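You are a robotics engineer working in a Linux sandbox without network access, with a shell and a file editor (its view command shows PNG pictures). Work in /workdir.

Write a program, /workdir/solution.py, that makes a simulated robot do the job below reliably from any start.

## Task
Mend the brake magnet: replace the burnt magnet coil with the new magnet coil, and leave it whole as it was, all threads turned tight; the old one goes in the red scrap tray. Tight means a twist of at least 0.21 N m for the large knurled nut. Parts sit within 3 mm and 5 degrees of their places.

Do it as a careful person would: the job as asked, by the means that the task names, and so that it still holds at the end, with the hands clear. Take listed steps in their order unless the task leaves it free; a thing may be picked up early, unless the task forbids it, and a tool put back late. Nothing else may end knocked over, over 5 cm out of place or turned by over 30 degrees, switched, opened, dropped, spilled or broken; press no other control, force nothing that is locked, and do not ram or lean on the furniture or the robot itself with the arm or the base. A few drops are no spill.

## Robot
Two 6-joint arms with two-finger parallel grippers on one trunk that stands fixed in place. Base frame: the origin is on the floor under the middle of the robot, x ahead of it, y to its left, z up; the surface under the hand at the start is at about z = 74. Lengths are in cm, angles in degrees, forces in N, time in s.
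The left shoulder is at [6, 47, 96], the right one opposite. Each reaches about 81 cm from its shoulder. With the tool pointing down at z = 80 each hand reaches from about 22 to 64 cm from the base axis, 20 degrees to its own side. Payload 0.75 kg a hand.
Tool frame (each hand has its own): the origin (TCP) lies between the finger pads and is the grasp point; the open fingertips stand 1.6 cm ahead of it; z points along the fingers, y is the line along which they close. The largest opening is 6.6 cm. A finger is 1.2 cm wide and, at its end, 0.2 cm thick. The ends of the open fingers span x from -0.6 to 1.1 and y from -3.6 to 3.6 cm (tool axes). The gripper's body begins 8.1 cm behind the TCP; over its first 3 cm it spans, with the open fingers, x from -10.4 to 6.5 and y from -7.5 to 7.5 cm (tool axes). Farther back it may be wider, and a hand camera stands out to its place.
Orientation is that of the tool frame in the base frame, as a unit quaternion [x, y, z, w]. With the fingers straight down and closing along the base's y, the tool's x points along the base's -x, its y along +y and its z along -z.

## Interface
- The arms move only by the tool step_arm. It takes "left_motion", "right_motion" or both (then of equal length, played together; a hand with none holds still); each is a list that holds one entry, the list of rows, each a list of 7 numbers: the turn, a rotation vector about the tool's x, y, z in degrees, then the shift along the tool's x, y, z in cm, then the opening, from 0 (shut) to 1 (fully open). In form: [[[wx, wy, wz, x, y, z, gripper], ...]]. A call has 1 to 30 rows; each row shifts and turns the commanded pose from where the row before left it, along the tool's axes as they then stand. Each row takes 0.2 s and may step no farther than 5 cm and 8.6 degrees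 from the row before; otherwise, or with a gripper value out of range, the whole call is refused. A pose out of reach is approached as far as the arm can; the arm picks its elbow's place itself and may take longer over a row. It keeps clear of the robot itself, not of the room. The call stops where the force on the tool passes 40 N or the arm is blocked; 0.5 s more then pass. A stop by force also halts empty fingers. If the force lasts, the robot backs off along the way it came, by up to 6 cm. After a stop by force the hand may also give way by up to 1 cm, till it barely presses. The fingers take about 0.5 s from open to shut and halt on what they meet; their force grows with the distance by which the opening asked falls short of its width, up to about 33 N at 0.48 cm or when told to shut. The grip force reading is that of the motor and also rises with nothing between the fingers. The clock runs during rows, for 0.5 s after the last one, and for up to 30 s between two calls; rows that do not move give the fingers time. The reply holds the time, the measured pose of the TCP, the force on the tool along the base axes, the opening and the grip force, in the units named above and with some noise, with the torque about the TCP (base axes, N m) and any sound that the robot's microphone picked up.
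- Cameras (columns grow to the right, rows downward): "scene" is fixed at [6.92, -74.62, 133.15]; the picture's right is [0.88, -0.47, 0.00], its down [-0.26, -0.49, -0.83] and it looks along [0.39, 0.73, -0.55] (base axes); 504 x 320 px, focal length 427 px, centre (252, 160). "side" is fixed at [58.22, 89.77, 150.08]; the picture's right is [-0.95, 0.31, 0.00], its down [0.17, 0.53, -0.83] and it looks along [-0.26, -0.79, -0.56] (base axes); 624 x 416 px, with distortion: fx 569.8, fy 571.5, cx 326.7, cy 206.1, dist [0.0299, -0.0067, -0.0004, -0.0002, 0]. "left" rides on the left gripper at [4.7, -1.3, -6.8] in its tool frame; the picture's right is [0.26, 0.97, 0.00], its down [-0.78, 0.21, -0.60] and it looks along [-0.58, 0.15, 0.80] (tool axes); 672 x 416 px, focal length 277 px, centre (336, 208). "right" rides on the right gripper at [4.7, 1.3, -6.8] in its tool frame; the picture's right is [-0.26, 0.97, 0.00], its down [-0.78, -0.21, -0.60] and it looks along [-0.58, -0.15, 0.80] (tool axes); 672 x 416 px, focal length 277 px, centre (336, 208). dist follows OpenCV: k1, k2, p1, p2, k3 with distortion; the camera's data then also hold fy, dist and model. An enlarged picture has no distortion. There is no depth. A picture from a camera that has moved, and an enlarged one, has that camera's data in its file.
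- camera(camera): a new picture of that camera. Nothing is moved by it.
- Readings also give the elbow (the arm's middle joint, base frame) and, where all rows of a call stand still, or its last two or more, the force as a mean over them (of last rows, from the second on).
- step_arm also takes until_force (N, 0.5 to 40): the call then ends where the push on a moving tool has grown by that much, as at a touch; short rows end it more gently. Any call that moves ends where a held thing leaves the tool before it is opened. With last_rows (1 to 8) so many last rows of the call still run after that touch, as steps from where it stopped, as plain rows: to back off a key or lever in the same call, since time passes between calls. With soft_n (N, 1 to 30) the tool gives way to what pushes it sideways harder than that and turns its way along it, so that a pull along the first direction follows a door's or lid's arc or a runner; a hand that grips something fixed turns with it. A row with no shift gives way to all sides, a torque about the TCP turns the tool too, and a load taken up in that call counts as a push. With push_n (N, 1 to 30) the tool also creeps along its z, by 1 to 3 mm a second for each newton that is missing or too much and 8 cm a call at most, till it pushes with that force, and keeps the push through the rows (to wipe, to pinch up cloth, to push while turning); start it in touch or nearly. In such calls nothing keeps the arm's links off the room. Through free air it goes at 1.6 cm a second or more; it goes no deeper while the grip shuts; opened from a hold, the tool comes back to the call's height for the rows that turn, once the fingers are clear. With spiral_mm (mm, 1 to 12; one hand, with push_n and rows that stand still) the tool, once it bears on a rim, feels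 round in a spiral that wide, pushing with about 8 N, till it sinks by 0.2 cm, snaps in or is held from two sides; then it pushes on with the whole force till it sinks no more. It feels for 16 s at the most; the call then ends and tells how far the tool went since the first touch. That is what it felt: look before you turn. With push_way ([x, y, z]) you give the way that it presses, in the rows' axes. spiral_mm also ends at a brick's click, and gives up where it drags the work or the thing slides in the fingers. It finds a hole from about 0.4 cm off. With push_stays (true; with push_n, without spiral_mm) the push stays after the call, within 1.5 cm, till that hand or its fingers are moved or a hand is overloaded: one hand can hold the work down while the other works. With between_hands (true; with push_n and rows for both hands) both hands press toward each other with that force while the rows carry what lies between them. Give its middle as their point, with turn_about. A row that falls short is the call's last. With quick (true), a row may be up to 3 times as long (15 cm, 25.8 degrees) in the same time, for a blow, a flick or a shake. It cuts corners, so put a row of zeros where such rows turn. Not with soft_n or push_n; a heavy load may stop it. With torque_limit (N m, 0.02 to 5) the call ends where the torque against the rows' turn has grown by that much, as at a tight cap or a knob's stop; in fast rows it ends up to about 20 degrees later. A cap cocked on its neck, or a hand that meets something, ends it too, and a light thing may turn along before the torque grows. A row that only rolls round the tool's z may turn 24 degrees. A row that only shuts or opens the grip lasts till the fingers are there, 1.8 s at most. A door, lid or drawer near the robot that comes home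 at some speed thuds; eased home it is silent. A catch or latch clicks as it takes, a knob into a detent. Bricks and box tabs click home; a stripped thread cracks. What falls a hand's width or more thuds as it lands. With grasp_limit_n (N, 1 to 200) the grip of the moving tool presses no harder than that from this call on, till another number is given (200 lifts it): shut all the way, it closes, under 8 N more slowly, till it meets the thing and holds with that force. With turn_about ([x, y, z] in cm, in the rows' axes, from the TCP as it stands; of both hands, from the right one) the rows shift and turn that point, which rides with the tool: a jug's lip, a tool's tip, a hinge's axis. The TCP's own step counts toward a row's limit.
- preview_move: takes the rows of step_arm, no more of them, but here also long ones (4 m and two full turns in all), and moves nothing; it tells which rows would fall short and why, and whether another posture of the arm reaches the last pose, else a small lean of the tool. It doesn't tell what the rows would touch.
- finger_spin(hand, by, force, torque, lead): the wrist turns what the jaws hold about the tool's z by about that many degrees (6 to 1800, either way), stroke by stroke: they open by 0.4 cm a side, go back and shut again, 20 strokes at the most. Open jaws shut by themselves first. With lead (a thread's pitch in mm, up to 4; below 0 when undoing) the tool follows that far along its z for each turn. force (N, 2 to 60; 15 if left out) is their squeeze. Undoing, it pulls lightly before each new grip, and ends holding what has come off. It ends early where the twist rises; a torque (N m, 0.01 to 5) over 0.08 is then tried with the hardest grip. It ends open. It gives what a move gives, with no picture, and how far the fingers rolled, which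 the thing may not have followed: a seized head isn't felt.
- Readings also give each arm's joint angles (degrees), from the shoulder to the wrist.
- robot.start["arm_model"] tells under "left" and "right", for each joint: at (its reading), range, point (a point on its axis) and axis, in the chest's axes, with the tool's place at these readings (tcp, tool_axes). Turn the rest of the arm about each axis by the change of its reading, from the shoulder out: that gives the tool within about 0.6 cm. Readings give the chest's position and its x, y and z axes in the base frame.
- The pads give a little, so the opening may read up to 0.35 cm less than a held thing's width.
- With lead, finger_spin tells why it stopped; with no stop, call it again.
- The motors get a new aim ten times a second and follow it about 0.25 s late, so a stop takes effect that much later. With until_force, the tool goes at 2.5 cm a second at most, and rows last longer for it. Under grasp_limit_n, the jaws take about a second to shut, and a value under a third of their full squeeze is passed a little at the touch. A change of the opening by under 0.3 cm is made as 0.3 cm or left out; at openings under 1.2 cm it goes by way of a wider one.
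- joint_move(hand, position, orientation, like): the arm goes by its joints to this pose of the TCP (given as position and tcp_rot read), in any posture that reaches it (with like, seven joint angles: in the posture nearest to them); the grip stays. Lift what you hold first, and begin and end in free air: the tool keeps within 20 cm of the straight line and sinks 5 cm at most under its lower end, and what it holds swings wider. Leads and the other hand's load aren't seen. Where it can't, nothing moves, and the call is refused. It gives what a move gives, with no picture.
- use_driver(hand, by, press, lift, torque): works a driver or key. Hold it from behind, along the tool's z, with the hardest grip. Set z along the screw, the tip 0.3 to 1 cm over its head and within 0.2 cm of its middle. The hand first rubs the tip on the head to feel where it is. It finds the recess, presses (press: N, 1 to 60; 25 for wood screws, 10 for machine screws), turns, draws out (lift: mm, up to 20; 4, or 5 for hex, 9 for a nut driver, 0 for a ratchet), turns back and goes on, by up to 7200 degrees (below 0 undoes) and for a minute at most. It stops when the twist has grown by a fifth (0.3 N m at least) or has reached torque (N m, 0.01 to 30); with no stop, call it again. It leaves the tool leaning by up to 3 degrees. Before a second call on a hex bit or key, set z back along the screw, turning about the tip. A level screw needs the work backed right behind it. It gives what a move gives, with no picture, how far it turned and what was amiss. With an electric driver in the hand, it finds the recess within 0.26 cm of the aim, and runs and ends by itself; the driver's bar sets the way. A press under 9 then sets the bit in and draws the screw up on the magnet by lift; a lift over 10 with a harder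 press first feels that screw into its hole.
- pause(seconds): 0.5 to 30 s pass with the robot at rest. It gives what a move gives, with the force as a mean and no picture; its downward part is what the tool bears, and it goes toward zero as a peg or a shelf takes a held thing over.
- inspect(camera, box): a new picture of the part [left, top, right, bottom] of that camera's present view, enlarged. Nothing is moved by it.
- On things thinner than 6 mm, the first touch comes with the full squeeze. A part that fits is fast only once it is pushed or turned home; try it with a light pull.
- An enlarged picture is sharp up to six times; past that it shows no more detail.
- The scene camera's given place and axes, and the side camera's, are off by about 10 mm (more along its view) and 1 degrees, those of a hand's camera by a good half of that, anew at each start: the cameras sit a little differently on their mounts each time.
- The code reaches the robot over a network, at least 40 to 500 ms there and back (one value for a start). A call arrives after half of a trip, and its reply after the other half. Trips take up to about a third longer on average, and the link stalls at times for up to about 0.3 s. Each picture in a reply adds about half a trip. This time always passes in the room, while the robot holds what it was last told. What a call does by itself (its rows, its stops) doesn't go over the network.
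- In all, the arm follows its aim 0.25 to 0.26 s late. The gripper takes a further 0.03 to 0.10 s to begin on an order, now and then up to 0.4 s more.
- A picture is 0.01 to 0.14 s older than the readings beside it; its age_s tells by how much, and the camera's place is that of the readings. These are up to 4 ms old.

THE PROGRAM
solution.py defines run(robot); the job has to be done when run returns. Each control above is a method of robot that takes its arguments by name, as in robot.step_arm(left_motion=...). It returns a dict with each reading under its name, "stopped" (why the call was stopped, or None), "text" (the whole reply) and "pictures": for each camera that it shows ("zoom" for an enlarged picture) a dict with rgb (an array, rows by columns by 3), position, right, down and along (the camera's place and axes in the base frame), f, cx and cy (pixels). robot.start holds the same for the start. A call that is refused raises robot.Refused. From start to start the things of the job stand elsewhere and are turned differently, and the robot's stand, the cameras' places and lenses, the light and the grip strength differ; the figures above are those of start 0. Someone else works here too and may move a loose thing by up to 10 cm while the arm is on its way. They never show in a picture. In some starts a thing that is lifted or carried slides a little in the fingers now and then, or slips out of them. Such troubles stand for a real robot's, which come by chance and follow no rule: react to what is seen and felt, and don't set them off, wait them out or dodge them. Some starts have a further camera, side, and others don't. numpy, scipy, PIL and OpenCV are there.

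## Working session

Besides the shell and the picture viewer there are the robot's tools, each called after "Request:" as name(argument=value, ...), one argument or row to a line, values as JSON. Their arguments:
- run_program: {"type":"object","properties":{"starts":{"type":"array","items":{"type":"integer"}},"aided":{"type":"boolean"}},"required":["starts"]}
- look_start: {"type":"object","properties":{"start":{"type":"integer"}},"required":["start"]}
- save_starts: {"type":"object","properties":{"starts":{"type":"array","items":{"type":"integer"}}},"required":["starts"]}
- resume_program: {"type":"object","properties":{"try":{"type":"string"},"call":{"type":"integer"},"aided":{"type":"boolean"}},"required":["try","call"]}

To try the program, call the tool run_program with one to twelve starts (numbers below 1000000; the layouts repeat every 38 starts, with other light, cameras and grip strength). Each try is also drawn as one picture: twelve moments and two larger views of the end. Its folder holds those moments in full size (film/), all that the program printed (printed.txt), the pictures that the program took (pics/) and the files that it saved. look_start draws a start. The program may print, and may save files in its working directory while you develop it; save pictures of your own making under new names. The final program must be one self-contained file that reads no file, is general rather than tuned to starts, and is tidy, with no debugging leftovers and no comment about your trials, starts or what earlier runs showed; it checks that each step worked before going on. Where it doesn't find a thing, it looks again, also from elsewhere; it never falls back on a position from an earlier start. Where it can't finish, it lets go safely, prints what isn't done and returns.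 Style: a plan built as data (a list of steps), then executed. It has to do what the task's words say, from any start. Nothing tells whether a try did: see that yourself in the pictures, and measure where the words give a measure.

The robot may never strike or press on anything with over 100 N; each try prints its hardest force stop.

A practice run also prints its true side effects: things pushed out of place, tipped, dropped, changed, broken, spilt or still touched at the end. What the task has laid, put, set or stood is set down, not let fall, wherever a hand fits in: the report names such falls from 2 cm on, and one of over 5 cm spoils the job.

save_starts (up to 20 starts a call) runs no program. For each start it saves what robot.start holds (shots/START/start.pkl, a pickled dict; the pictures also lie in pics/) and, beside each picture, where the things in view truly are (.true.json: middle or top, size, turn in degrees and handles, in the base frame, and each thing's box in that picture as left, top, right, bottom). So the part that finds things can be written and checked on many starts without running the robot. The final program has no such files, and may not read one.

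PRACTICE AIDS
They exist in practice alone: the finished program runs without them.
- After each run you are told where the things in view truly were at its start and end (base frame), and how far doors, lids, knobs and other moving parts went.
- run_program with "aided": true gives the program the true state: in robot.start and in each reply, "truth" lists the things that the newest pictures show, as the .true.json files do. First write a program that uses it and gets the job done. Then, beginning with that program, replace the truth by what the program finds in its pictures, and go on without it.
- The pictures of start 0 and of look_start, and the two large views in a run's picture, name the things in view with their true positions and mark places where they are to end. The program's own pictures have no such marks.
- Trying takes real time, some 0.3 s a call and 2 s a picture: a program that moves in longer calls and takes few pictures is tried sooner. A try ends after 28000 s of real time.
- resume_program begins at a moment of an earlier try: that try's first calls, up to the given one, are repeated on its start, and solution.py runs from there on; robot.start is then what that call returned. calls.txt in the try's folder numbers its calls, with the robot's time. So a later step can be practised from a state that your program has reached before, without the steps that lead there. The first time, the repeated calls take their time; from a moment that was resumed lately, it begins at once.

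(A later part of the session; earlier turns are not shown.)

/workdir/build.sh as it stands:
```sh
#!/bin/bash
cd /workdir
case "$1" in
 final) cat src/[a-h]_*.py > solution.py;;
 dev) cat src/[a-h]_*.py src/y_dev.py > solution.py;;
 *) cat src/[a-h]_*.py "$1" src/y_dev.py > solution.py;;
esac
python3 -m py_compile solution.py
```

```bash
cd /workdir; cat src/f_scene.py src/g_plan.py
```

```text
# ---------------------------------------------------------------- what is where

BENCH = "bench"
LOOKOUTS = [(27, 34, 106, 0, 0), (32, 9, 108, 0, 3), (33, 20, 107, -80, 0), (38, 22, 107, 0, 8), (42, 2, 108, 0, 0),
            (36, 40, 106, 0, 5), (32, 30, 106, 45, 0)]  # the left hand's x, y, z, yaw and lean
FARTHEST = 70  # from a shoulder to a thing that can be worked on


class Scene:
    """Keeps track of the things, by looking with the hands."""

    def __init__(self, robot):
        self.arms = []
        self.arms += [Arm(robot, name, self.arms) for name in ("left", "right")]
        self.arms.sort(key=lambda arm: arm.side * arm.tool[1, 3])
        self.active = self.bench = None
        self.seated = {part: part.seat for part in (BURNT_COIL, PLATE, NUT)}  # heights on the stud, from below
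        self.at = {}  # poses of the other things
        self.strays = {}  # parts that don't stand on the bench, and whether their height is uncertain

    def base_of(self, part):
        return FRAME if part in self.seated else part

    def stack(self, base):
        return [(base, 0.0)] + (list(self.seated.items()) if base is FRAME else [])

    def pose_of(self, part):
        return lifted(self.at[FRAME], self.seated[part]) if part in self.seated else self.at[part]

    def known(self, *without):
        return [(part, lifted(at, height)) for base, at in self.at.items() for part, height in self.stack(base)
                if part not in without]

    def in_front(self, thing):
        """The things that may hide some of a thing."""
        return [] if thing is FRAME else self.known(thing, TRAY)

    def forget(self, part):
        for table in (self.seated, self.at, self.strays):
            table.pop(part, None)

    def lookout(self, arm, index):
        x, y, z, yaw, lean = LOOKOUTS[index]
        return tool_pose((x, y * arm.side, z), yaw * arm.side * DEG, lean * DEG)

    def use(self, arm):
        """Clears the other arm out of the way."""
        if self.active not in (None, arm):
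            self.withdraw()
        self.active = arm

    def withdraw(self):
        rest = self.lookout(self.active, 0)
        if norm(self.active.tool[:3, 3] - rest[:3, 3]) > 4:
            self.active.travel(rest)

    def confirm(self, view, thing, spread, tied=False):
        """Refines a thing's pose; tells whether it is where it is expected, or None where too little of it shows."""
        fit = view.fit_placed(self.stack(thing), self.at[thing], spread, self.strays.get(thing, False),
                              self.in_front(thing), tied)
        if view.judged(fit, thing).merit > LIKELY:
            self.at[thing] = view.adopt(fit)
            return True
        return None if fit.points < ENOUGH_POINTS else False

    def spot(self, view, thing, point, anyhow=False):
        """Tells whether the view shows a thing in line with a point, and notes how it lies."""
        def possible(at):
            """A thing lies over the open bench, and not in mid-air as its picture on a leaflet would seem to."""
            distance = norm(GRID - moved(at, thing.middle)[:2], axis=-1)
            support = BENCH_Z + heights[distance < thing.size + 1].max(initial=0)
            in_the_open = not self.bench or self.bench.open[distance < 1.2].any()
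            return in_the_open and thing.points(at)[:, 2].min() < support + 1.2

        heights = relief(self.known(thing))
        fit = view.search(self.stack(thing), point, anyhow, self.in_front(thing), possible)
        twins = [at for part, at in self.known(thing) if part.shapes is thing.shapes]
        if not fit or fit.merit < SURE or any(norm(moved(at - fit.pose, thing.middle)) < 3 for at in twins):
            return False
        self.forget(thing)
        self.at[thing] = view.adopt(fit)
        if fit.loose or tilt_of(fit.pose) > DEG:
            on_frame = inv(self.at[FRAME]) @ fit.pose
            askew = max(tilt_of(on_frame), 0 if thing.round else abs(yaw_of(on_frame)))
            if norm(on_frame[:2, 3]) < 0.45 and askew < 8 * DEG:
                self.forget(thing)
                self.seated[thing] = np.clip(on_frame[2, 3], thing.seat, STUD_TOP)
            else:
                self.strays[thing] = fit.loose
        return True

    def leads(self, views, thing, weight):
        """The likeliest points for a thing in some views: (view, point)."""
        weight = weight * np.any([norm(GRID - arm.shoulder[:2], axis=-1) < FARTHEST for arm in self.arms], 0)
        leads = [(score, view, point) for view in views for score, point in view.leads(*self.stack(thing)[-1], weight)]
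        return [lead[1:] for lead in sorted(leads, key=lambda lead: -lead[0])[:3]]

    def spot_in(self, views, thing, weight):
        return any(self.spot(view, thing, point) for view, point in self.leads(views, thing, weight))

    def vantages(self, near):
        """Where to look from: three sides of a place, then all over the bench."""
        arm = self.active
        for turn in (0, 100 * DEG, -100 * DEG):
            yaw = arm.bearing(near) + turn
            yield arm, tool_pose((*(near - 4 * heading(yaw)), BENCH_Z + 21), yaw)
        for arm in sorted(self.arms, key=lambda other: other is not arm):
            for index in range(len(LOOKOUTS)):
                yield arm, self.lookout(arm, index)

    def find(self, thing, near):
        """Looks for a thing from one place after another, and closely at whatever might be it."""
        top = self.stack(thing)[-1][0]
        weight = np.interp(norm(GRID - near, axis=-1), (10, 30), (1, 0.5))
        if self.bench:
            weight[self.bench.clutter > 0] *= 0.3
        for arm, tool in self.vantages(near):
            self.use(arm)
            arm.travel(tool)
            points = [point for _, point in self.leads([arm.look()], thing, weight)]
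            if FRAME in self.at and thing is not TRAY:
                points.insert(1, moved(self.at[FRAME], np.add(top.middle, (0, 0, top.seat))))
            for point in points:
                view = arm.look(point + (thing.size + 2) * np.r_[np.eye(3), -np.eye(3)])
                if self.spot(view, thing, point, anyhow=bool(thing.pinches)):
                    return
        raise Missing(f"the {thing.name} is nowhere to be seen")

    def survey(self):
        """Looks over the bench with both hands, calibrating them on the things of the job."""
        def amid_bare_top(thing):
            return np.clip(4 * mean_around(bare_top(views), thing.size + 1.5, thing.size + 4.5) - 0.6, 0, 1)

        views = []
        for indices, arm in product(([0], [1, 2]), self.arms):
            self.use(arm)
            for index in indices:
                arm.travel(self.lookout(arm, index))
                views.append(arm.look())
        near = self.active.tool[:2, 3]
        if self.spot_in(views, FRAME, amid_bare_top(FRAME)):
            near = self.at[FRAME][:2, 3]
            for view in views:
                self.spot_in([view], FRAME, norm(GRID - near, axis=-1) < 10)
        self.use(min(self.arms, key=lambda arm: norm(arm.shoulder[:2] - near)))
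        for thing in (FRAME, TRAY, NEW_COIL):
            if thing is FRAME or not self.spot_in(views, thing, amid_bare_top(thing)):
                self.find(thing, near)
            for view in views[::-1]:
                self.confirm(view, thing, (0.7, 3 * DEG))
        self.bench = Bench(views, self.known())

    def approach(self, arm, thing, tool):
        """Backs off from a tool pose at a thing and looks; tells whether it is still there, else finds it anew."""
        self.use(arm)
        backed_off = half_leaning(tool) @ pose((1.5, 0, min(-4, tool[2, 3] - BENCH_Z - 15)))
        arm.travel(arm.beside(tool) if arm.held and thing is FRAME else backed_off)
        view = arm.look()
        self.check_hold(view)
        if self.confirm(view, thing, (1.0, 3 * DEG)):
            return True
        arm.doubt_offsets()
        self.find(thing, self.at[thing][:2, 3])
        return False

    def sight(self, arm, thing, again=False):
        """A close look at a thing under the hand, and at what the hand holds; looking again only refines."""
        around = [thing.points(self.at[thing])] + ([arm.held.points(arm.tool @ arm.hold)] if arm.held else [])
        view = arm.look(np.vstack(around))
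        self.check_hold(view)
        if self.confirm(view, thing, (0.15, DEG) if again else (0.2, 1.5 * DEG), tied=again) is False:
            raise Trouble(f"the {thing.name} is not where it was")
        return view

    def check_hold(self, view):
        """Measures how the held part sits in the fingers, in which it may have slid or swung."""
        arm, part = view.arm, view.arm.held
        if not part:
            return
        self.check_grip(arm)
        pad = pose(arm.pinch.pad)
        pivot, spread = inv(arm.mount) @ pad, np.array([0.2, 0.05, 0.2, 0.6 * DEG, 2.5 * DEG, 0.6 * DEG])
        fits = [view.fit_near(part, pivot @ pose(turn=(0, swing * DEG, 0)) @ inv(pad) @ arm.hold, pivot, slack * spread)
                for slack, swing in ((1, 0), (3, 0), (3, -20), (3, 20), (3, -40), (3, 40))]
        fit = max(fits, key=lambda fit: fit.merit + 0.07 * (fit is fits[0]))
        if fit.merit < LIKELY:
            raise Trouble(f"the {part.name} sits badly in the fingers")
        arm.hold, view.hiding = arm.mount @ fit.pose, [(part.shapes, fit.pose)]

    def look_at_hold(self, arm):
        """Measures the hold afresh, as far as the picture allows."""
        with suppress(Trouble):
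            self.check_hold(arm.look(arm.held.points(arm.tool @ arm.hold)))
        self.check_grip(arm)

    def check_grip(self, arm):
        if not arm.loaded:
            raise Trouble(f"the {arm.held.name} is not in the fingers")

    def check_seat(self, arm, part):
        view = self.sight(arm, FRAME)
        near = inv(view.camera()) @ self.pose_of(part)
        fit = view.fit_near(part, near, near, [0.08, 0.08, 0.4, 3 * DEG, 3 * DEG, 2 * DEG])
        if fit.merit < LIKELY or norm(fit.x[:3]) > 0.3 or norm(fit.x[3:]) > 5 * DEG:
            raise Trouble(f"the {part.name} does not sit right")


# ---------------------------------------------------------------- planning a move

DETOUR = 12  # the effort that a stop on the bench is worth
TILT_EFFORTS = {0: 0, 12: 5, 24: 10, 78: 42, 90: 40, 102: 42}  # of leaving a part to right itself, or on its side


@dataclass
class Leg:
    """One carry of a part by one arm."""
    arm: Arm
    part: Part
    pinch: Pinch
    hold: np.ndarray  # the part's pose in the tool frame
    turn: np.ndarray  # a turn of the part that leaves it as it is, and from which that hold counts
    place: object
    spot: np.ndarray = None  # a pose on the bench, if that is the place


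def spins(degrees):
    return np.array([upright(0, 0, 0, angle * DEG) for angle in degrees])


class Planner:
    """Chooses arms, grips and places for a part, by the effort that they take."""

    def __init__(self, scene, part):
        self.scene, self.part = scene, part
        self.source = FRAME if part in scene.seated else BENCH
        scene.bench.chart(scene.known(part))

    def grips(self, at_frame):
        """The ways to grip the part: (pinch, hold)."""
        part = self.part
        if at_frame:
            pinches, leans = part.pinches[:1], np.arange(0, 0.85 * part.most_lean, 7 * DEG)
        else:
            pinches, leans = part.pinches, np.arange(-180, 180, 7.5) * DEG
        return [(pinch, pinch.hold(yaw, lean)) for pinch in pinches
                for yaw in ([0] if part.round and not pinch.by_ends else [0, np.pi])
                for lean in ([0] if pinch.by_ends else leans)]

    def efforts(self, arm, pinch, hold, poses, place):
        tools = poses @ inv(hold)
        if place is FRAME:
            blocks_view = self.part is PLATE and hold[0, 0] > 0
            return arm.strain(tools, STUD_TOP + 0.4 - self.part.seat, self.part.weight) + 5 * blocks_view
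        one_finger_low = np.maximum(abs(tools[:, 2, 1]) - 0.15, 0)
        return (arm.strain(tools, 3, self.part.weight) + self.scene.bench.cramp(tools, pinch.opening)
                + 100 * one_finger_low + self.part.pinches.index(pinch))

    def taking(self, arm, pinch, hold):
        """The least effort to take the part with a grip, and the turn that gives it."""
        part = self.part
        turns = spins(ANY_TURN if part.round and self.source is BENCH else part.play)
        if part.two_sided and part in self.scene.strays:
            turns = np.r_[turns, pose(np.multiply(part.middle, 2), (np.pi, 0, 0)) @ turns]
        poses = self.scene.pose_of(part) @ turns
        efforts = self.efforts(arm, pinch, hold, poses, self.source)
        for tool in arm.missed:
            off = poses @ inv(hold) - tool
            efforts += (norm(off[:, :3, 3], axis=1) < 4) * np.where(norm(off[:, :3, :3], axis=(1, 2)) < 0.7, 20, 6)
        return efforts.min(), turns[efforts.argmin()]

    def putting(self, arm, pinch, hold, place, spot=None):
        """The least effort to put the part in a place with a grip, and its pose there."""
        part, extra = self.part, 0
        if place is FRAME:
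            poses = lifted(self.scene.at[FRAME], part.seat) @ spins(part.play)
        elif place is TRAY:
            poses = lifted(self.scene.at[TRAY], TRAY_FLOOR) @ spins(ANY_TURN)
        else:
            tilts = {side * tilt for tilt in TILT_EFFORTS for side in (-1, 1) if tilt < 45 or 90 in part.rests}
            poses = np.concatenate([spot @ spins(ANY_TURN) @ part.resting(tilt) for tilt in tilts])
            extra = np.repeat([TILT_EFFORTS[abs(tilt)] for tilt in tilts], len(ANY_TURN))
        efforts = self.efforts(arm, pinch, hold, poses, place) + extra
        return efforts.min(), poses[efforts.argmin()]

    def table(self, effort, grips, *arguments):
        return np.array([[effort(arm, *grip, *arguments)[0] for grip in grips] for arm in self.scene.arms])

    def best(self, efforts, grips, *destination):
        row, column = np.unravel_index(efforts.argmin(), efforts.shape)
        if efforts.min() > 1.5 * BARRED:
            raise Trouble(f"no hand gets at the {self.part.name}")
        arm, grip = self.scene.arms[row], grips[column]
        return Leg(arm, self.part, *grip, self.taking(arm, *grip)[1], *destination)

    def to_bench(self, *next_arm):
        """A leg to a free spot that suits the arm that takes the part, and the next one."""
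        grips = self.grips(self.source is FRAME)
        takes = self.table(self.taking, grips)
        taker, fair = self.scene.arms[takes.min(1).argmin()], takes.min(0) < takes.min() + 60
        spot = self.scene.bench.free_spot({taker, *next_arm}, self.scene.at[FRAME][:2, 3])
        grips = list(compress(grips, fair))
        return self.best(takes[:, fair] + self.table(self.putting, grips, BENCH, spot), grips, BENCH, spot)

    def next_leg(self, place):
        """Straight to the place where that is easy enough, else by way of the bench."""
        if place is BENCH:
            return self.to_bench()
        grips = self.grips(FRAME in (self.source, place))
        takes, puts = self.table(self.taking, grips), self.table(self.putting, grips, place)
        stray, seated = self.part in self.scene.strays, self.source is FRAME
        detour = (takes.min() if seated else min(takes.min(), DETOUR)) + DETOUR + puts.min()
        if stray or detour < (takes + puts).min():
            leg = self.to_bench(self.scene.arms[puts.min(1).argmin()])
            if stray or seated or norm((leg.spot - self.scene.at[self.part])[:2, 3]) > 3:
                return leg
        return self.best(takes + puts, grips, place)
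```

```bash
cd /workdir; cat src/h_work.py src/y_dev.py
```

```text
# ---------------------------------------------------------------- the work

STROKE = 2 * MOST_TWIST
STROKE_RISE = PITCH * STROKE / (2 * np.pi)
TIGHT, AMPLE = 0.28, 0.36  # N m; over what is asked, as the reading holds some friction


class Job(Scene):
    def move(self, part, place):
        """Brings a part to a place, leg by leg, and starts again from where it is after any trouble."""
        troubled = False
        for _ in range(14):
            try:
                if troubled:
                    self.recover(part)
                troubled = False
                leg = Planner(self, part).next_leg(place)
                if self.take(leg):
                    self.put(leg.arm, leg.place, leg.spot)
                    if leg.place is place and part not in self.strays:
                        return
            except Trouble as trouble:
                print(f"Trying again: {trouble}")
                troubled = True
        raise Trouble(f"the {part.name} did not get to its place")

    def recover(self, part):
        """Gets the hands empty, and finds the part anew."""
        self.let_go()
        self.active.doubt_offsets()
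        near, frame = self.active.tool[:2, 3], self.at[FRAME][:2, 3]
        if norm(near - frame) < 12:
            self.approach(self.active, FRAME, tool_pose((*frame, BENCH_Z + 14), self.active.bearing(frame)))
        self.forget(part)
        self.find(part, near)

    def let_go(self):
        """Sets down what a hand holds, else opens it."""
        arm = next((arm for arm in self.arms if arm.held), self.active)
        self.use(arm)
        if arm.loaded:
            self.bench.chart(self.known())
            self.put(arm, BENCH, self.bench.free_spot([arm], arm.tool[:2, 3]))
        else:
            self.release(arm)

    # ------------------------------------------------------------ taking and putting

    def take(self, leg):
        """Grips a part and lifts it clear; tells False where it first had to be found elsewhere."""
        def grasp(height=0.0):
            return lifted(self.pose_of(part) @ leg.turn, height) @ inv(leg.hold)

        arm, part, base = leg.arm, leg.part, self.base_of(leg.part)
        if not self.approach(arm, base, grasp()):
            return False
        clear = max(3, part.points(self.pose_of(part))[:, 2].max() + 0.7 - moved(grasp(), (0, 0, TIP))[2])
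        arm.grip = leg.pinch.opening / FULL_OPENING
        arm.go(grasp(clear))
        self.sight(arm, base)
        arm.missed.append(grasp())
        arm.settle(grasp(clear), 0.25)
        if base is FRAME and part is NUT:
            self.unscrew(arm)
        elif norm(arm.settle(grasp(), 0.1)) > 0.5:
            raise Trouble(f"the fingers do not get round the {part.name}")
        else:
            arm.set_opening(0)
        if not arm.grips(leg.pinch):
            raise Trouble(f"the fingers missed the {part.name}")
        arm.held, arm.pinch, arm.hold = part, leg.pinch, leg.hold
        for each in self.arms:
            each.missed.clear()
        start, rise = arm.tool, 2
        if base is FRAME or part in self.strays:
            rise = max(1, BENCH_Z + STUD_TOP + 1.2 - part.points(start @ leg.hold)[:, 2].min())
        self.forget(part)
        arm.go(*(lifted(start, height) for height in np.linspace(0.3, rise, 4)), pace=1, learn=False)
        arm.settle(lifted(start, rise), 0.5, tries=2)
        self.check_grip(arm)
        return True

    def put(self, arm, place, spot):
        """Brings the held part to its place, lets go and checks that it is there."""
        def aim():
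            effort, at = planner.putting(arm, arm.pinch, arm.hold, place, spot)
            if effort > BARRED and place is not BENCH:
                raise Trouble(f"the {part.name} can't be brought to the {place.name} as it is held")
            return at

        part, planner = arm.held, Planner(self, arm.held)
        rise = STUD_TOP - part.seat if place is FRAME else 0
        if place is not BENCH and not any(self.approach(arm, place, lifted(aim(), rise) @ inv(arm.hold))
                                          for _ in range(3)):
            raise Trouble(f"the {place.name} does not stay in its place")
        if place is FRAME:
            self.mount(arm, part, yaw_of(aim()) - yaw_of(self.at[FRAME]))
        else:
            self.set_down(arm, part, aim)

    def set_down(self, arm, part, aim):
        """Leaves the held part on a level top, at the pose that aim gives for the present hold."""
        for _ in range(2):
            at, before = aim(), arm.hold
            arm.travel(lifted(at, 3.5) @ inv(before))
            self.look_at_hold(arm)
            if norm(turn_of(arm.hold @ inv(before))) < 10 * DEG:
                break
        arm.settle(lifted(at, 0.8) @ inv(arm.hold), 0.3, tries=3)
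        if not self.lower(arm, at, wriggle=()) and self.shortfall(arm, at) > 1:
            self.bench.clutter[norm(GRID - at[:2, 3], axis=-1) < 3] = self.shortfall(arm, at)
        left = arm.tool @ arm.hold
        self.release(arm)
        if tilt_of(at) > DEG:
            self.find(part, at[:2, 3])
        else:
            self.at[part] = upright(*left[:2, 3], at[2, 3], yaw_of(left))
            self.sight(arm, part)

    def mount(self, arm, part, turn):
        """Lines the held part up over the stud and brings it home."""
        def goal(height):
            slid = moved(arm.hold, arm.pinch.point) * (part is NUT)
            if np.pi - tilt_of(arm.hold) > part.most_lean or norm(slid[:2]) > 0.45 or slid[2] > 0.8:
                raise Trouble(f"the {part.name} sits askew in the fingers")
            return lifted(spun(self.at[FRAME], turn), height) @ inv(arm.hold)

        self.sight(arm, FRAME)
        arm.go(goal(STUD_TOP + 1.5))
        if part is NUT:
            back = MOST_TWIST + arm.twist
            arm.roll(-back, 0)
            turn += back
        depths = np.linspace(STUD_TOP - 0.7, part.seat, 2 if part is PLATE else 5)
        for _ in range(4):
            arm.settle(goal(STUD_TOP + 0.9), 0.2)
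            self.sight(arm, FRAME, again=True)
            arm.settle(goal(STUD_TOP + 0.35), 0.05)
            if (self.screw_on(arm, goal(STUD_TOP)) if part is NUT
                    else all(self.lower(arm, goal(depth) @ arm.hold) for depth in depths)):
                break
            arm.go(lifted(arm.tool, 0.5), goal(STUD_TOP + 1.5), pace=1, learn=False)
            arm.go(arm.beside(goal(STUD_TOP)))
            self.sight(arm, FRAME)
            arm.go(goal(STUD_TOP + 1.5))
        else:
            raise Trouble(f"the {part.name} does not go onto the stud")
        self.seated[part] = part.seat
        self.release(arm)
        self.check_seat(arm, part)

    def shortfall(self, arm, at):
        """How far the held part is above a pose."""
        return (arm.tool @ arm.hold)[2, 3] - at[2, 3]

    def lower(self, arm, at, wriggle=(0.12, 0.24, 0.36)):
        """Lowers the held part till it is as deep as a pose, feeling round in circles where it catches."""
        def push(beyond):
            arm.go(lifted(at, -beyond) @ inv(arm.hold), pace=0.6, learn=False)

        push(0.2)
        if self.shortfall(arm, at) > 0.3:
            self.look_at_hold(arm)
            push(0.45)
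        for radius in wriggle:
            caught = self.shortfall(arm, at)
            if caught > 0.35:
                arm.go(*(pose((*radius * heading(angle), caught)) @ spun(at, 10 * DEG * radius * np.sin(1.5 * angle))
                         @ inv(arm.hold) for angle in np.arange(16) * np.pi / 4), learn=False, press=6)
                if self.shortfall(arm, at) < caught - 0.15:
                    push(0.3)
        self.check_grip(arm)
        return self.shortfall(arm, at) < 0.4

    def release(self, arm):
        arm.held = None
        arm.set_opening(arm.opening + 1.7)
        arm.go(lifted(arm.tool, 2.5), lifted(arm.tool, 5.5), pace=1.5)

    # ------------------------------------------------------------ the thread

    def regrip(self, arm, twist):
        """Opens, rolls to a twist and centres on the nut, keeping the fingertips well over the plate."""
        pinch = NUT.pinches[0]
        arm.roll(twist - arm.twist, pinch.width + 1.3, rise=1.8)
        position = moved(self.at[FRAME], np.add(pinch.point, (0, 0, max(self.seated[NUT], NUT.seat + 0.35))))
        miss = arm.settle(tool_pose(position, yaw_of(arm.tool) + np.pi), 0.15, slack=0.2)
        if norm(miss[:2]) > 0.45 or miss[2] > 0.7:
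            raise Trouble("the fingers do not get round the nut")

    def turn_nut(self, arm, angle, **options):
        """Turns the nut between the fingers; tells whether a torque limit ended that."""
        resisted = arm.roll(angle, 0, **options)
        if not arm.grips(NUT.pinches[0]):
            raise Trouble("the nut is not in the fingers")
        return resisted

    def comes_off(self, arm):
        """Pulls on the nut till it either follows or resists."""
        start = arm.tool
        for pull in (0.7, 1.3, 1.9, 2.5):
            arm.go(lifted(start, pull), learn=False)
            if arm.pull > 13:
                break
            if arm.tool[2, 3] - start[2, 3] > 0.6:
                return True
        return False

    def unscrew(self, arm):
        for _ in range(16):
            self.regrip(arm, MOST_TWIST)
            self.turn_nut(arm, -STROKE)
            self.seated[NUT] = min(self.seated[NUT] + STROKE_RISE, STUD_TOP)
            if self.seated[NUT] > STUD_TOP - 0.25 and self.comes_off(arm):
                return
        raise Trouble("the nut does not come off")

    def screw_on(self, arm, goal):
        """Starts the nut on its thread and turns it tight; tells False where the thread didn't take."""
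        arm.go(lifted(goal, -0.35), pace=0.6, learn=False)
        self.turn_nut(arm, STROKE)
        if self.comes_off(arm):
            arm.roll(-STROKE, 0)
            return False
        arm.held, self.seated[NUT] = None, STUD_TOP - 0.15
        for _ in range(16):
            self.seated[NUT] = max(self.seated[NUT] - STROKE_RISE, NUT.seat)
            pace = 12 * DEG if self.seated[NUT] < NUT.seat + 0.25 else 23 * DEG
            try:
                self.regrip(arm, -MOST_TWIST)
                if self.turn_nut(arm, STROKE, pace=pace, torque_limit=0.15) and self.bears_twist(arm):
                    return True
            except Trouble as trouble:
                print(f"Trying again: {trouble}")
                self.release(arm)
                self.sight(arm, FRAME)
        raise Trouble("the nut does not get tight")

    def bears_twist(self, arm):
        """Turns the nut on in small steps from a fresh grip; tells whether it then holds against the twist."""
        self.regrip(arm, 0)
        most = 0
        for _ in range(6):
            self.turn_nut(arm, 4 * DEG)
            arm.play([STILL] * 4)
            most = max(most, arm.torque)
            if most > AMPLE:
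                break
        return most > TIGHT


PLAN = [
    ("look over the bench", Job.survey),
    ("take off the nut", Job.move, NUT, BENCH),
    ("take off the yoke plate", Job.move, PLATE, BENCH),
    ("put the burnt coil in the scrap tray", Job.move, BURNT_COIL, TRAY),
    ("fit the new coil", Job.move, NEW_COIL, FRAME),
    ("refit the yoke plate", Job.move, PLATE, FRAME),
    ("screw the nut on tight", Job.move, NUT, FRAME),
    ("take the hands clear", Job.withdraw),
]


def run(robot):
    job = Job(robot)
    for index, (title, action, *arguments) in enumerate(PLAN):
        try:
            action(job, *arguments)
        except (Trouble, Missing, robot.Refused) as reason:
            print(f"Stopped: {reason}. Not done: " + "; ".join(step[0] for step in PLAN[index:]))
            for last_act in (job.let_go, job.withdraw):
                with suppress(Trouble, Missing, robot.Refused):
                    last_act()
            return
        print("Done:", title)
# ---------------------------------------------------------------- dev wrapper
import os as _os, pickle as _pickle, traceback as _tb, builtins as _bi
np.set_printoptions(precision=2, suppress=True, linewidth=200, sign=' ')
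RESUME = globals().get('RESUME')
_n = [0]; _quiet = [False]; _key = []
def print(*a, **k):
    if not _quiet[0]:
        _bi.print(*a, **k); t = ' '.join(map(str, a))
        if t.startswith(('Trying', 'Stopped', '   [', '   REF')) or 'twists' in t: _key.append(t)
def _packed(r):
    if not r.get('pictures'): return r
    _n[0] += 1; _pickle.dump(r['pictures'], open(f'/tmp/pic_{_os.getpid()}_{_n[0]}', 'wb')); return dict(r, pictures=f'/tmp/pic_{_os.getpid()}_{_n[0]}')
def _unpacked(e):
    p = e[2].get('pictures')
    if not isinstance(p, str): return e
    r = dict(e[2], pictures=_pickle.load(open(p, 'rb'))); _os.remove(p); return e[0], e[1], r
class _Logger:
    def __init__(s, robot):
        s._r = robot; s.Refused = robot.Refused; s.old = []
        s.start = robot.start
        if RESUME:
            s.old = _pickle.load(open(f'/workdir/runs/{RESUME[0]}/log.pkl', 'rb'))[:RESUME[1] + 1]; s.start = s.old[0][2]; _quiet[0] = True
        s.log = [('start', {}, s.start)]; s.truth = {t['name']: t for t in s.start.get('truth', [])}
    def __getattr__(s, name):
        def call(**k):
            if len(s.log) < len(s.old):
                n, _, r = s.old[len(s.log)]
                assert n == name, f'replay diverged at {len(s.log)}: {n} vs {name}'
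                s.log.append(s.old[len(s.log)]); s.truth.update({t['name']: t for t in r.get('truth', [])})
                _quiet[0] = len(s.log) < len(s.old)
                if 'refused' in r: raise s.Refused(r['refused'])
                return r
            try: r = getattr(s._r, name)(**k)
            except s.Refused as e:
                s.log.append((name, k, {'refused': str(e)})); print('   REFUSED', name, e); raise
            s.log.append((name, k, _packed(r))); s.truth.update({t['name']: t for t in r.get('truth', [])})
            extra = [l for l in r.get('text', '').split('\n') if not l.startswith(('time:', 'stops so far', 'left_', 'right_', 'chest', 'left joints', 'right joints', 'taken')) and 'it has an f' not in l]
            if extra or r.get('stopped'): print(f'   [{len(s.log)-1} {name} t={r.get("time")}]', (r.get('stopped') or '')[:90], [e[:150] for e in extra if e != r.get('stopped')])
            return r
        return call
_L = [None]
_NAMES = {'magnet frame': 'brake magnet frame', 'scrap tray': 'red scrap tray', 'knurled nut': 'large knurled nut', 'yoke plate': 'yoke plate', 'new coil': 'new magnet coil', 'burnt coil': 'burnt magnet coil'}
def _now():
    lg = _L[0]; return f'{len(lg.log)-1}@{next((e[2]["time"] for e in lg.log[::-1] if "time" in e[2]), 0):.0f}'
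def _hook(cls, name, text):
    f = getattr(cls, name, None)
    if f is None: return
    def g(*a, **k):
        try: r = f(*a, **k)
        except Trouble as e:
            if not getattr(e, 'said', 0): e.said = 1; print(_now(), '!!', name, e)
            raise
        t = text(r, *a)
        if t: print(_now(), name, t)
        return r
    setattr(cls, name, g)
def _rel(j, a):
    if not a.held: return ''
    m = inv(j.at[FRAME]) @ a.tool @ a.hold
    return f'rel {m[:3,3]} tilt {tilt_of(m)/DEG:.1f} yaw {yaw_of(m)/DEG:.1f}'
def _true(p):
    t = _L[0].truth.get(_NAMES[p.name]); return f'T{t["centre"]} {t["yaw"]} {t["tilt"]}' if t else ''
if 'Job' in globals():
    _fit = [None]
    _j = View.judged
    def _s(v, f, *a, **k): _fit[0] = f; return _j(v, f, *a, **k)
    View.judged = _s
    _se = View.search
    def _s2(v, *a):
        f = _se(v, *a); _fit[0] = f or type('F', (), dict(match=0, merit=0, points=0)); return f
    View.search = _s2
    _m = lambda: f'm{_fit[0].match:.2f}/{_fit[0].merit:.2f}/{_fit[0].points}'
    _ps = lambda j, b: f'{moved(j.pose_of(b), b.middle if b is not FRAME else (0,0,0))} y{yaw_of(j.pose_of(b))/DEG:.1f} t{tilt_of(j.pose_of(b))/DEG:.0f}' + (f' STRAY {j.strays[b]}' if b in j.strays else f' SEATED {j.seated[b]:.2f}' if b in j.seated else '')
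    _hook(Scene, 'confirm', lambda r, j, v, b, *a: f'{b.name} {v.arm.name[0]} {r} {_m()} {_ps(j, b)} {_true(b)}' if j.bench or (not r and _fit[0].points > 60) else '')
    _hook(Scene, 'spot', lambda r, j, v, b, p, *t: f'{b.name} {v.arm.name[0]} {r} {_m()} ' + (f'{_ps(j, b)} {_true(b)}' if r else f'at {p} {_true(b)}'))
    _lean = lambda h: np.arctan2(h[0, 2], -h[2, 2]) / DEG
    _hook(Scene, 'check_hold', lambda r, j, v: v.arm.held and f'{v.arm.hold[:3,3]} lean {_lean(v.arm.hold):.1f} {_rel(j, v.arm)} {_true(v.arm.held)}')
    _hook(Planner, 'next_leg', lambda r, j, pl: f'===== {r.part.name} > {getattr(r.place, "name", r.place)} {r.arm.name} pinch {r.part.pinches.index(r.pinch)} lean {_lean(r.hold):.0f} turn {yaw_of(r.turn)/DEG:.0f} efforts {j.taking(r.arm, r.pinch, r.hold)[0]:.1f} {j.putting(r.arm, r.pinch, r.hold, r.place, r.spot)[0]:.1f} tilt {tilt_of(j.putting(r.arm, r.pinch, r.hold, r.place, r.spot)[1])/DEG:.0f} {"" if r.spot is None else r.spot[:2,3]}')
    _hook(Job, 'lower', lambda r, j, a, g, *x: f'{r} to {g[2,3]-74:.2f} {_rel(j, a)}')
    _hook(Scene, 'check_seat', lambda r, j, a, p: f'{_m()} {_fit[0].x[:3]} {_fit[0].x[3:]/DEG} {_true(p)}')
    _hook(Job, 'bears_twist', lambda r, j, a: f'{r} seated {j.seated[NUT]:.2f} w {a.opening} twists ' + str(np.array([e[2][a.name + '_ft_torque'][2] for e in _L[0].log[-12:] if a.name + '_ft_torque' in e[2]])))
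    _hook(Arm, 'draw_in', lambda r, a: f'{a.tool[:3,3]} q {a.joints/DEG} burden {a.burden(a.tool, 5):.0f}')
    _hook(Job, 'comes_off', lambda r, j, a: f'{r} z {a.tool[2,3]:.2f}')
    _hook(Arm, 'settle', lambda r, a, g, w, *x: f'{w} miss {r}' if w <= .05 or norm(r[:2]) > w or abs(r[2]) > w + .15 else '')
_run = run
def run(robot):
    lg = _L[0] = _Logger(robot)
    try: _run(lg)
    except Exception: open('crash.txt', 'w').write(_tb.format_exc()); _key.append('CRASH ' + _tb.format_exc()[-180:])
    finally:
        _pickle.dump([_unpacked(e) for e in lg.log], open('log.pkl', 'wb'))
        _bi.print(' ' * 2200)
        _key[:] = [l for l in _key if 'torque grew' not in l and 'held thing left the tool; the' not in l]
        for l in _key[-6:]: _bi.print(l[:130].replace('stopped in row', 'row'))
```

```bash
cd /workdir; ./build.sh dev && awk 'length>120' src/[a-h]_*.py; rm -rf src_035; cp -r src src_035; df -h /workdir /tmp | tail -2; du -sh runs
```

```text
/dev/vda        252G  5.7G   76G   7% /
/dev/vda        252G  5.7G   76G   7% /
3.8G	runs
```

Request:
run_program(
  starts=[57,58,59,60,61,62,73,75],
  aided=true,
)

```text
start 57: the program ran to its end; ended at 1314 s after 466 calls; force stops 4, the hardest at 44 N; side effects: none; picture: runs/036_start57/film.png
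truly, at the start (base frame, cm): brake magnet frame middle [36.1, 10.8, 78.7], turned -123.0 degrees; new magnet coil middle [28.7, -15.7, 76.5], turned 68.0 degrees; yoke plate middle [37.4, 10.0, 81.8], turned -123.0 degrees; large knurled nut middle [36.1, 10.8, 83.4], turned -123.0 degrees; burnt magnet coil middle [36.1, 10.8, 78.7], turned -123.0 degrees; scrap top [34.5, 32.0, 74.4], turned -90.0 degrees; red scrap tray middle [34.5, 32.0, 75.5], turned -90.0 degrees; leaflet middle [57.6, 8.4, 87.3], turned -91.0 degrees; tied wire hank middle [57.6, 49.0, 74.6], turned -110.0 degrees
truly, at the end (base frame, cm): brake magnet frame middle [36.1, 10.8, 78.7], turned -123.0 degrees; new magnet coil middle [28.7, -15.7, 76.5], turned 68.0 degrees; yoke plate middle [41.1, 16.8, 75.8], turned 57.0 degrees; large knurled nut middle [35.7, 50.1, 75.0], turned 59.0 degrees; burnt magnet coil middle [36.0, 10.8, 78.7], turned -136.0 degrees; scrap top [34.5, 32.0, 74.4], turned -90.0 degrees; red scrap tray middle [34.5, 32.0, 75.5], turned -90.0 degrees; magnet wire reel middle [58.5, -41.0, 79.8], turned 0.0 degrees
                                                                                                                                                                                                                                                                                                                                                                                                                                                                                                                                                                                                                                                                                                                                                                                                                                                                                                                                                                                                                                                                                                                                                                                                                                                                                                    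                                                                                                                                                                                                                                                                                                                                                                                                                                                                                                                                                                                                                                                                                               
Trying again: row 2 (left hand): the force on the tool passed its limit at 44 N (the readings are from after the stop)
Trying again: the yoke plate is not where it was
Trying again: the fingers missed the yoke plate
   [463 step_arm t=1305.8] row 3 (left hand): the force on the tool passed its limit at 40 N (the readings []
Trying again: row 3 (left hand): the force on the tool passed its limit at 40 N (the readings are from after the stop)
Stopped: the yoke plate did not get to its place. Not done: take off the yoke plate; put the burnt coil in the scrap tray; fit the

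start 58: the program ran to its end; ended at 450 s after 219 calls; force stops 0; side effects: none; picture: runs/036_start58/film.png
truly, at the start (base frame, cm): brake magnet frame middle [44.2, -10.5, 78.7], turned -64.0 degrees; new magnet coil middle [42.0, -24.4, 76.5], turned -99.0 degrees; yoke plate middle [45.6, -9.8, 81.8], turned -64.0 degrees; large knurled nut middle [44.2, -10.5, 83.4], turned -64.0 degrees; burnt magnet coil middle [44.2, -10.5, 78.7], turned -64.0 degrees; scrap top [44.5, 17.0, 74.4], turned -90.0 degrees; red scrap tray middle [44.5, 17.0, 75.5], turned -90.0 degrees; leaflet middle [65.9, -6.2, 87.3], turned -89.0 degrees
truly, at the end (base frame, cm): brake magnet frame middle [44.2, -10.5, 78.7], turned -64.0 degrees; new magnet coil middle [44.3, -10.4, 78.7], turned -80.0 degrees; yoke plate middle [45.6, -9.7, 81.8], turned -65.0 degrees; large knurled nut middle [44.2, -10.5, 83.4], turned -146.0 degrees; burnt magnet coil middle [44.7, 16.9, 76.9], turned -39.0 degrees; scrap top [44.5, 17.0, 74.4], turned -90.0 degrees; red scrap tray middle [44.5, 17.0, 75.5], turned -90.0 degrees
78.7] -64.0 0
218@447 check_seat m0.87/0.87/103 [-0.02 -0.04  0.03] [ 1.41 -0.59 -0.  ] T[44.2, -10.5, 83.4] -146.0 0
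Done: screw the nut on tight
Done: take the hands clear
                                                                                                                                                                                                                                                                                                                                                                                                                                                                                                                                                                                                                                                                                                                                                                                                                                                                                                                                                                                                                                                                                                                                                                                                                                                                                                                                                                                                                                                                                                                                                                                                                                                                                                                                                                                                                                                                                                                                                                                                                                                                                                                                                                                                                                                                                        
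215@444 bears_twist True seated 8.45 w 2.96 twists [ 0.05 -0.2   0.01  0.01  0.22  0.16  0.27  0.24  0.35  0.35  0.41  0.38]

start 59: the program ran to its end; ended at 473 s after 245 calls; force stops 0; side effects: none; picture: runs/036_start59/film.png
truly, at the start (base frame, cm): brake magnet frame middle [46.5, -5.3, 78.7], turned -59.0 degrees; new magnet coil middle [47.8, -23.3, 76.5], turned -3.0 degrees; yoke plate middle [47.8, -4.5, 81.8], turned -59.0 degrees; large knurled nut middle [46.5, -5.3, 83.4], turned -59.0 degrees; burnt magnet coil middle [46.5, -5.3, 78.7], turned -59.0 degrees; scrap top [44.5, 22.0, 74.4], turned -90.0 degrees; red scrap tray middle [44.5, 22.0, 75.5], turned -90.0 degrees; leaflet middle [66.7, -7.3, 87.3], turned -88.0 degrees
truly, at the end (base frame, cm): brake magnet frame middle [46.5, -5.3, 78.7], turned -59.0 degrees; new magnet coil middle [46.5, -5.4, 78.7], turned 23.0 degrees; yoke plate middle [47.8, -4.6, 81.8], turned -59.0 degrees; large knurled nut middle [46.5, -5.3, 83.4], turned -128.0 degrees; burnt magnet coil middle [44.4, 22.1, 76.9], turned -7.0 degrees; scrap top [44.5, 22.0, 74.4], turned -90.0 degrees; red scrap tray middle [44.5, 22.0, 75.5], turned -90.0 degrees
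0.08] [-0.61 -0.17  0.  ] T[46.5, -5.3, 83.4] -128.0 0
Done: screw the nut on tight
Done: take the hands clear
                                                                                                                                                                                                                                                                                                                                                                                                                                                                                                                                                                                                                                                                                                                                                                                                                                                                                                                                                                                                                                                                                                                                                                                                                                                                                                                                                                                                                                                                                                                                                                                                                                                                                                                                                                                                                                                                                                                                                                                                                                                                                                                                                                                                                                                                                        
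Trying again: row 17 (right hand): the held thing left the tool
241@466 bears_twist True seated 8.45 w 3.1 twists [-0.02 -0.27  0.02 -0.01  0.   -0.01  0.29  0.28  0.4   0.34  0.42  0.37]

start 60: the program ran to its end; ended at 527 s after 217 calls; force stops 0; side effects: none; picture: runs/036_start60/film.png
truly, at the start (base frame, cm): brake magnet frame middle [39.4, 8.2, 78.7], turned -97.0 degrees; new magnet coil middle [43.2, -6.1, 76.5], turned -53.0 degrees; yoke plate middle [40.9, 8.0, 81.8], turned -97.0 degrees; large knurled nut middle [39.4, 8.2, 83.4], turned -97.0 degrees; burnt magnet coil middle [39.4, 8.2, 78.7], turned -97.0 degrees; scrap top [39.5, 37.0, 74.4], turned -90.0 degrees; red scrap tray middle [39.5, 37.0, 75.5], turned -90.0 degrees; leaflet middle [60.3, 21.4, 87.3], turned -94.0 degrees
truly, at the end (base frame, cm): brake magnet frame middle [39.4, 8.2, 78.7], turned -97.0 degrees; new magnet coil middle [39.4, 8.1, 78.7], turned 32.0 degrees; yoke plate middle [40.9, 8.0, 81.8], turned -97.0 degrees; large knurled nut middle [39.4, 8.2, 83.4], turned 87.0 degrees; burnt magnet coil middle [39.6, 36.8, 76.9], turned -80.0 degrees; scrap top [39.5, 37.0, 74.4], turned -90.0 degrees; red scrap tray middle [39.5, 37.0, 75.5], turned -90.0 degrees; leaflet middle [60.3, 21.4, 87.3], turned -94.0 degrees
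.2, 78.7] -97.0 0
216@523 check_seat m0.89/0.89/105 [-0.02  0.03  0.1 ] [-0.28 -0.35  0.  ] T[39.4, 8.2, 83.4] 87.0 0
Done: screw the nut on tight
Done: take the hands clear
                                                                                                                                                                                                                                                                                                                                                                                                                                                                                                                                                                                                                                                                                                                                                                                                                                                                                                                                                                                                                                                                                                                                                                                                                                                                                                                                                                                                                                                                                                                                                                                                                                                                                                                                                                                                                                                                                                                                                                                                                                                                                                                                                                                                                                                                                        
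213@519 bears_twist True seated 8.45 w 2.98 twists [ 0.03  0.02  0.04  0.02  0.03  0.03  0.31  0.21  0.35  0.3   0.43  0.4 ]

start 61: the program ran to its end; ended at 469 s after 231 calls; force stops 0; side effects: none; picture: runs/036_start61/film.png
truly, at the start (base frame, cm): brake magnet frame middle [38.0, -4.7, 78.7], turned -137.0 degrees; new magnet coil middle [46.8, -17.9, 76.5], turned -106.0 degrees; yoke plate middle [39.0, -5.9, 81.8], turned -137.0 degrees; large knurled nut middle [38.0, -4.7, 83.4], turned -137.0 degrees; burnt magnet coil middle [38.0, -4.7, 78.7], turned -137.0 degrees; scrap top [44.5, 32.0, 74.4], turned -90.0 degrees; red scrap tray middle [44.5, 32.0, 75.5], turned -90.0 degrees; leaflet middle [65.4, -1.8, 87.3], turned -82.0 degrees
truly, at the end (base frame, cm): brake magnet frame middle [38.0, -4.7, 78.7], turned -137.0 degrees; new magnet coil middle [38.0, -4.7, 78.7], turned -28.0 degrees; yoke plate middle [39.0, -5.8, 81.8], turned -137.0 degrees; large knurled nut middle [38.0, -4.7, 83.4], turned 148.0 degrees; burnt magnet coil middle [44.5, 31.9, 76.9], turned -150.0 degrees; scrap top [44.5, 32.0, 74.4], turned -90.0 degrees; red scrap tray middle [44.5, 32.0, 75.5], turned -90.0 degrees
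, 78.7] -137.0 0
230@464 check_seat m0.87/0.87/94 [ 0.01 -0.03  0.14] [-0.13  0.19 -0.  ] T[38.0, -4.7, 83.4] 148.0 0
Done: screw the nut on tight
Done: take the hands clear
                                                                                                                                                                                                                                                                                                                                                                                                                                                                                                                                                                                                                                                                                                                                                                                                                                                                                                                                                                                                                                                                                                                                                                                                                                                                                                                                                                                                                                                                                                                                                                                                                                                                                                                                                                                                                                                                                                                                                                                                                                                                                                                                                                                                                                                                                        
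227@461 bears_twist True seated 8.45 w 2.99 twists [-0.01 -0.01  0.13  0.07  0.08  0.11  0.27  0.28  0.36  0.28  0.49  0.46]

start 62: the program ran to its end; ended at 638 s after 274 calls; force stops 0; side effects: none; picture: runs/036_start62/film.png
truly, at the start (base frame, cm): brake magnet frame middle [42.8, 3.1, 78.7], turned -84.0 degrees; new magnet coil middle [55.1, -10.9, 76.5], turned -132.0 degrees; yoke plate middle [44.3, 3.2, 81.8], turned -84.0 degrees; large knurled nut middle [42.8, 3.1, 83.4], turned -84.0 degrees; burnt magnet coil middle [42.8, 3.1, 78.7], turned -84.0 degrees; scrap top [49.5, 27.0, 74.4], turned -90.0 degrees; red scrap tray middle [49.5, 27.0, 75.5], turned -90.0 degrees
truly, at the end (base frame, cm): brake magnet frame middle [42.8, 3.1, 78.7], turned -84.0 degrees; new magnet coil middle [42.8, 3.1, 78.7], turned -68.0 degrees; yoke plate middle [44.3, 3.2, 81.8], turned -83.0 degrees; large knurled nut middle [36.3, 42.0, 75.5], turned 150.0 degrees; burnt magnet coil middle [49.7, 27.0, 76.9], turned -95.0 degrees; scrap top [49.5, 27.0, 74.4], turned -90.0 degrees; red scrap tray middle [49.5, 27.0, 75.5], turned -90.0 degrees
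                                                                                                                                                                                                                                                                                                                                                                                                                                                                                                                                                                                                                                                                                                                                                                                                                                                                                                                                                                                                                                                                                                                                                                                                                                                                                                                                                                                                                                                                                                                                                                                                                                                                                                                                                                                                                                                                                                                                                                                                                                                                                                                                                                                                                               
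Trying again: the knurled nut is not where it was
Trying again: the knurled nut is not where it was
Trying again: the knurled nut is not where it was
Trying again: the knurled nut is not where it was
Trying again: the knurled nut is not where it was
Stopped: the knurled nut did not get to its place. Not done: screw the nut on tight; take the hands clear

start 73: the program ran to its end; ended at 379 s after 201 calls; force stops 16, the hardest at 40 N; side effects: bm nut is still touched; picture: runs/036_start73/film.png
truly, at the start (base frame, cm): brake magnet frame middle [47.1, -4.1, 78.7], turned -128.0 degrees; new magnet coil middle [53.6, -32.0, 76.5], turned -70.0 degrees; yoke plate middle [48.3, -5.1, 81.8], turned -128.0 degrees; large knurled nut middle [47.1, -4.1, 83.4], turned -128.0 degrees; burnt magnet coil middle [47.1, -4.1, 78.7], turned -128.0 degrees; scrap top [49.5, 17.0, 74.4], turned -90.0 degrees; red scrap tray middle [49.5, 17.0, 75.5], turned -90.0 degrees; leaflet middle [70.3, -20.3, 87.3], turned -94.0 degrees
truly, at the end (base frame, cm): brake magnet frame middle [46.9, -4.1, 78.7], turned -127.0 degrees; new magnet coil middle [46.8, -4.1, 78.7], turned -66.0 degrees; yoke plate middle [48.1, -5.0, 81.8], turned -127.0 degrees; large knurled nut middle [46.9, -4.1, 84.2], turned -72.0 degrees; burnt magnet coil middle [49.5, 16.8, 76.9], turned -24.0 degrees; scrap top [49.5, 17.0, 74.4], turned -90.0 degrees; red scrap tray middle [49.5, 17.0, 75.5], turned -90.0 degrees; leaflet middle [70.3, -20.3, 87.3], turned -94.0 degrees
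                                                                                                                                                                                                                                                                                                                                                                                                                                                                                                                                                                                                                                                                                                                                                                                                                                                                                                                                                                                                                                                                                                                                                                                                                                                                                                                                                                                                                                                                                                                                                                                                                                                                                                                                                                                                                                                                                                  
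Trying again: row 4 (right hand): the force on the tool passed its limit at 40 N (the readings are from after the stop)
   [199 step_arm t=375.6] row 4 (right hand): the force on the tool passed its limit at 40 N (the reading []
Trying again: row 4 (right hand): the force on the tool passed its limit at 40 N (the readings are from after the stop)
Stopped: the knurled nut did not get to its place. Not done: screw the nut on tight; take the hands clear
   [200 step_arm t=377.8] row 5 (right hand): the force on the tool passed its limit at 40 N (the reading []
   [201 step_arm t=379.0] row 3 (right hand): the force on the tool passed its limit at 40 N (the reading []

start 75: the program ran to its end; ended at 507 s after 258 calls; force stops 0; side effects: none; picture: runs/036_start75/film.png
truly, at the start (base frame, cm): brake magnet frame middle [46.4, -4.2, 78.7], turned -133.0 degrees; new magnet coil middle [42.1, -18.9, 76.5], turned 102.0 degrees; yoke plate middle [47.5, -5.3, 81.8], turned -133.0 degrees; large knurled nut middle [46.4, -4.2, 83.4], turned -133.0 degrees; burnt magnet coil middle [46.4, -4.2, 78.7], turned -133.0 degrees; scrap top [49.5, 17.0, 74.4], turned -90.0 degrees; red scrap tray middle [49.5, 17.0, 75.5], turned -90.0 degrees; leaflet middle [69.2, -23.6, 87.3], turned -91.0 degrees
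truly, at the end (base frame, cm): brake magnet frame middle [46.4, -4.2, 78.7], turned -133.0 degrees; new magnet coil middle [46.4, -4.2, 78.7], turned 10.0 degrees; yoke plate middle [47.5, -5.2, 81.8], turned -133.0 degrees; large knurled nut middle [46.4, -4.2, 83.4], turned 138.0 degrees; burnt magnet coil middle [49.6, 17.0, 76.9], turned -160.0 degrees; scrap top [49.5, 17.0, 74.4], turned -90.0 degrees; red scrap tray middle [49.5, 17.0, 75.5], turned -90.0 degrees
0.08] [ 1.09  0.75 -0.  ] T[46.4, -4.2, 83.4] 138.0 0
Done: screw the nut on tight
Done: take the hands clear
                                                                                                                                                                                                                                                                                                                                                                                                                                                                                                                                                                                                                                                                                                                                                                                                                                                                                                                                                                                                                                                                                                                                                                                                                                                                                                                                                                                                                                                                                                                                                                                                                                                                                                                                                                                                                                                                                  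                                                                                                                                                                                                                                                                                                                                                                                                      
Trying again: row 18 (right hand): the held thing left the tool
254@500 bears_twist True seated 8.45 w 2.97 twists [ 0.09  0.07  0.18  0.11  0.25  0.24  0.33  0.28  0.43  0.34  0.52  0.47]
```

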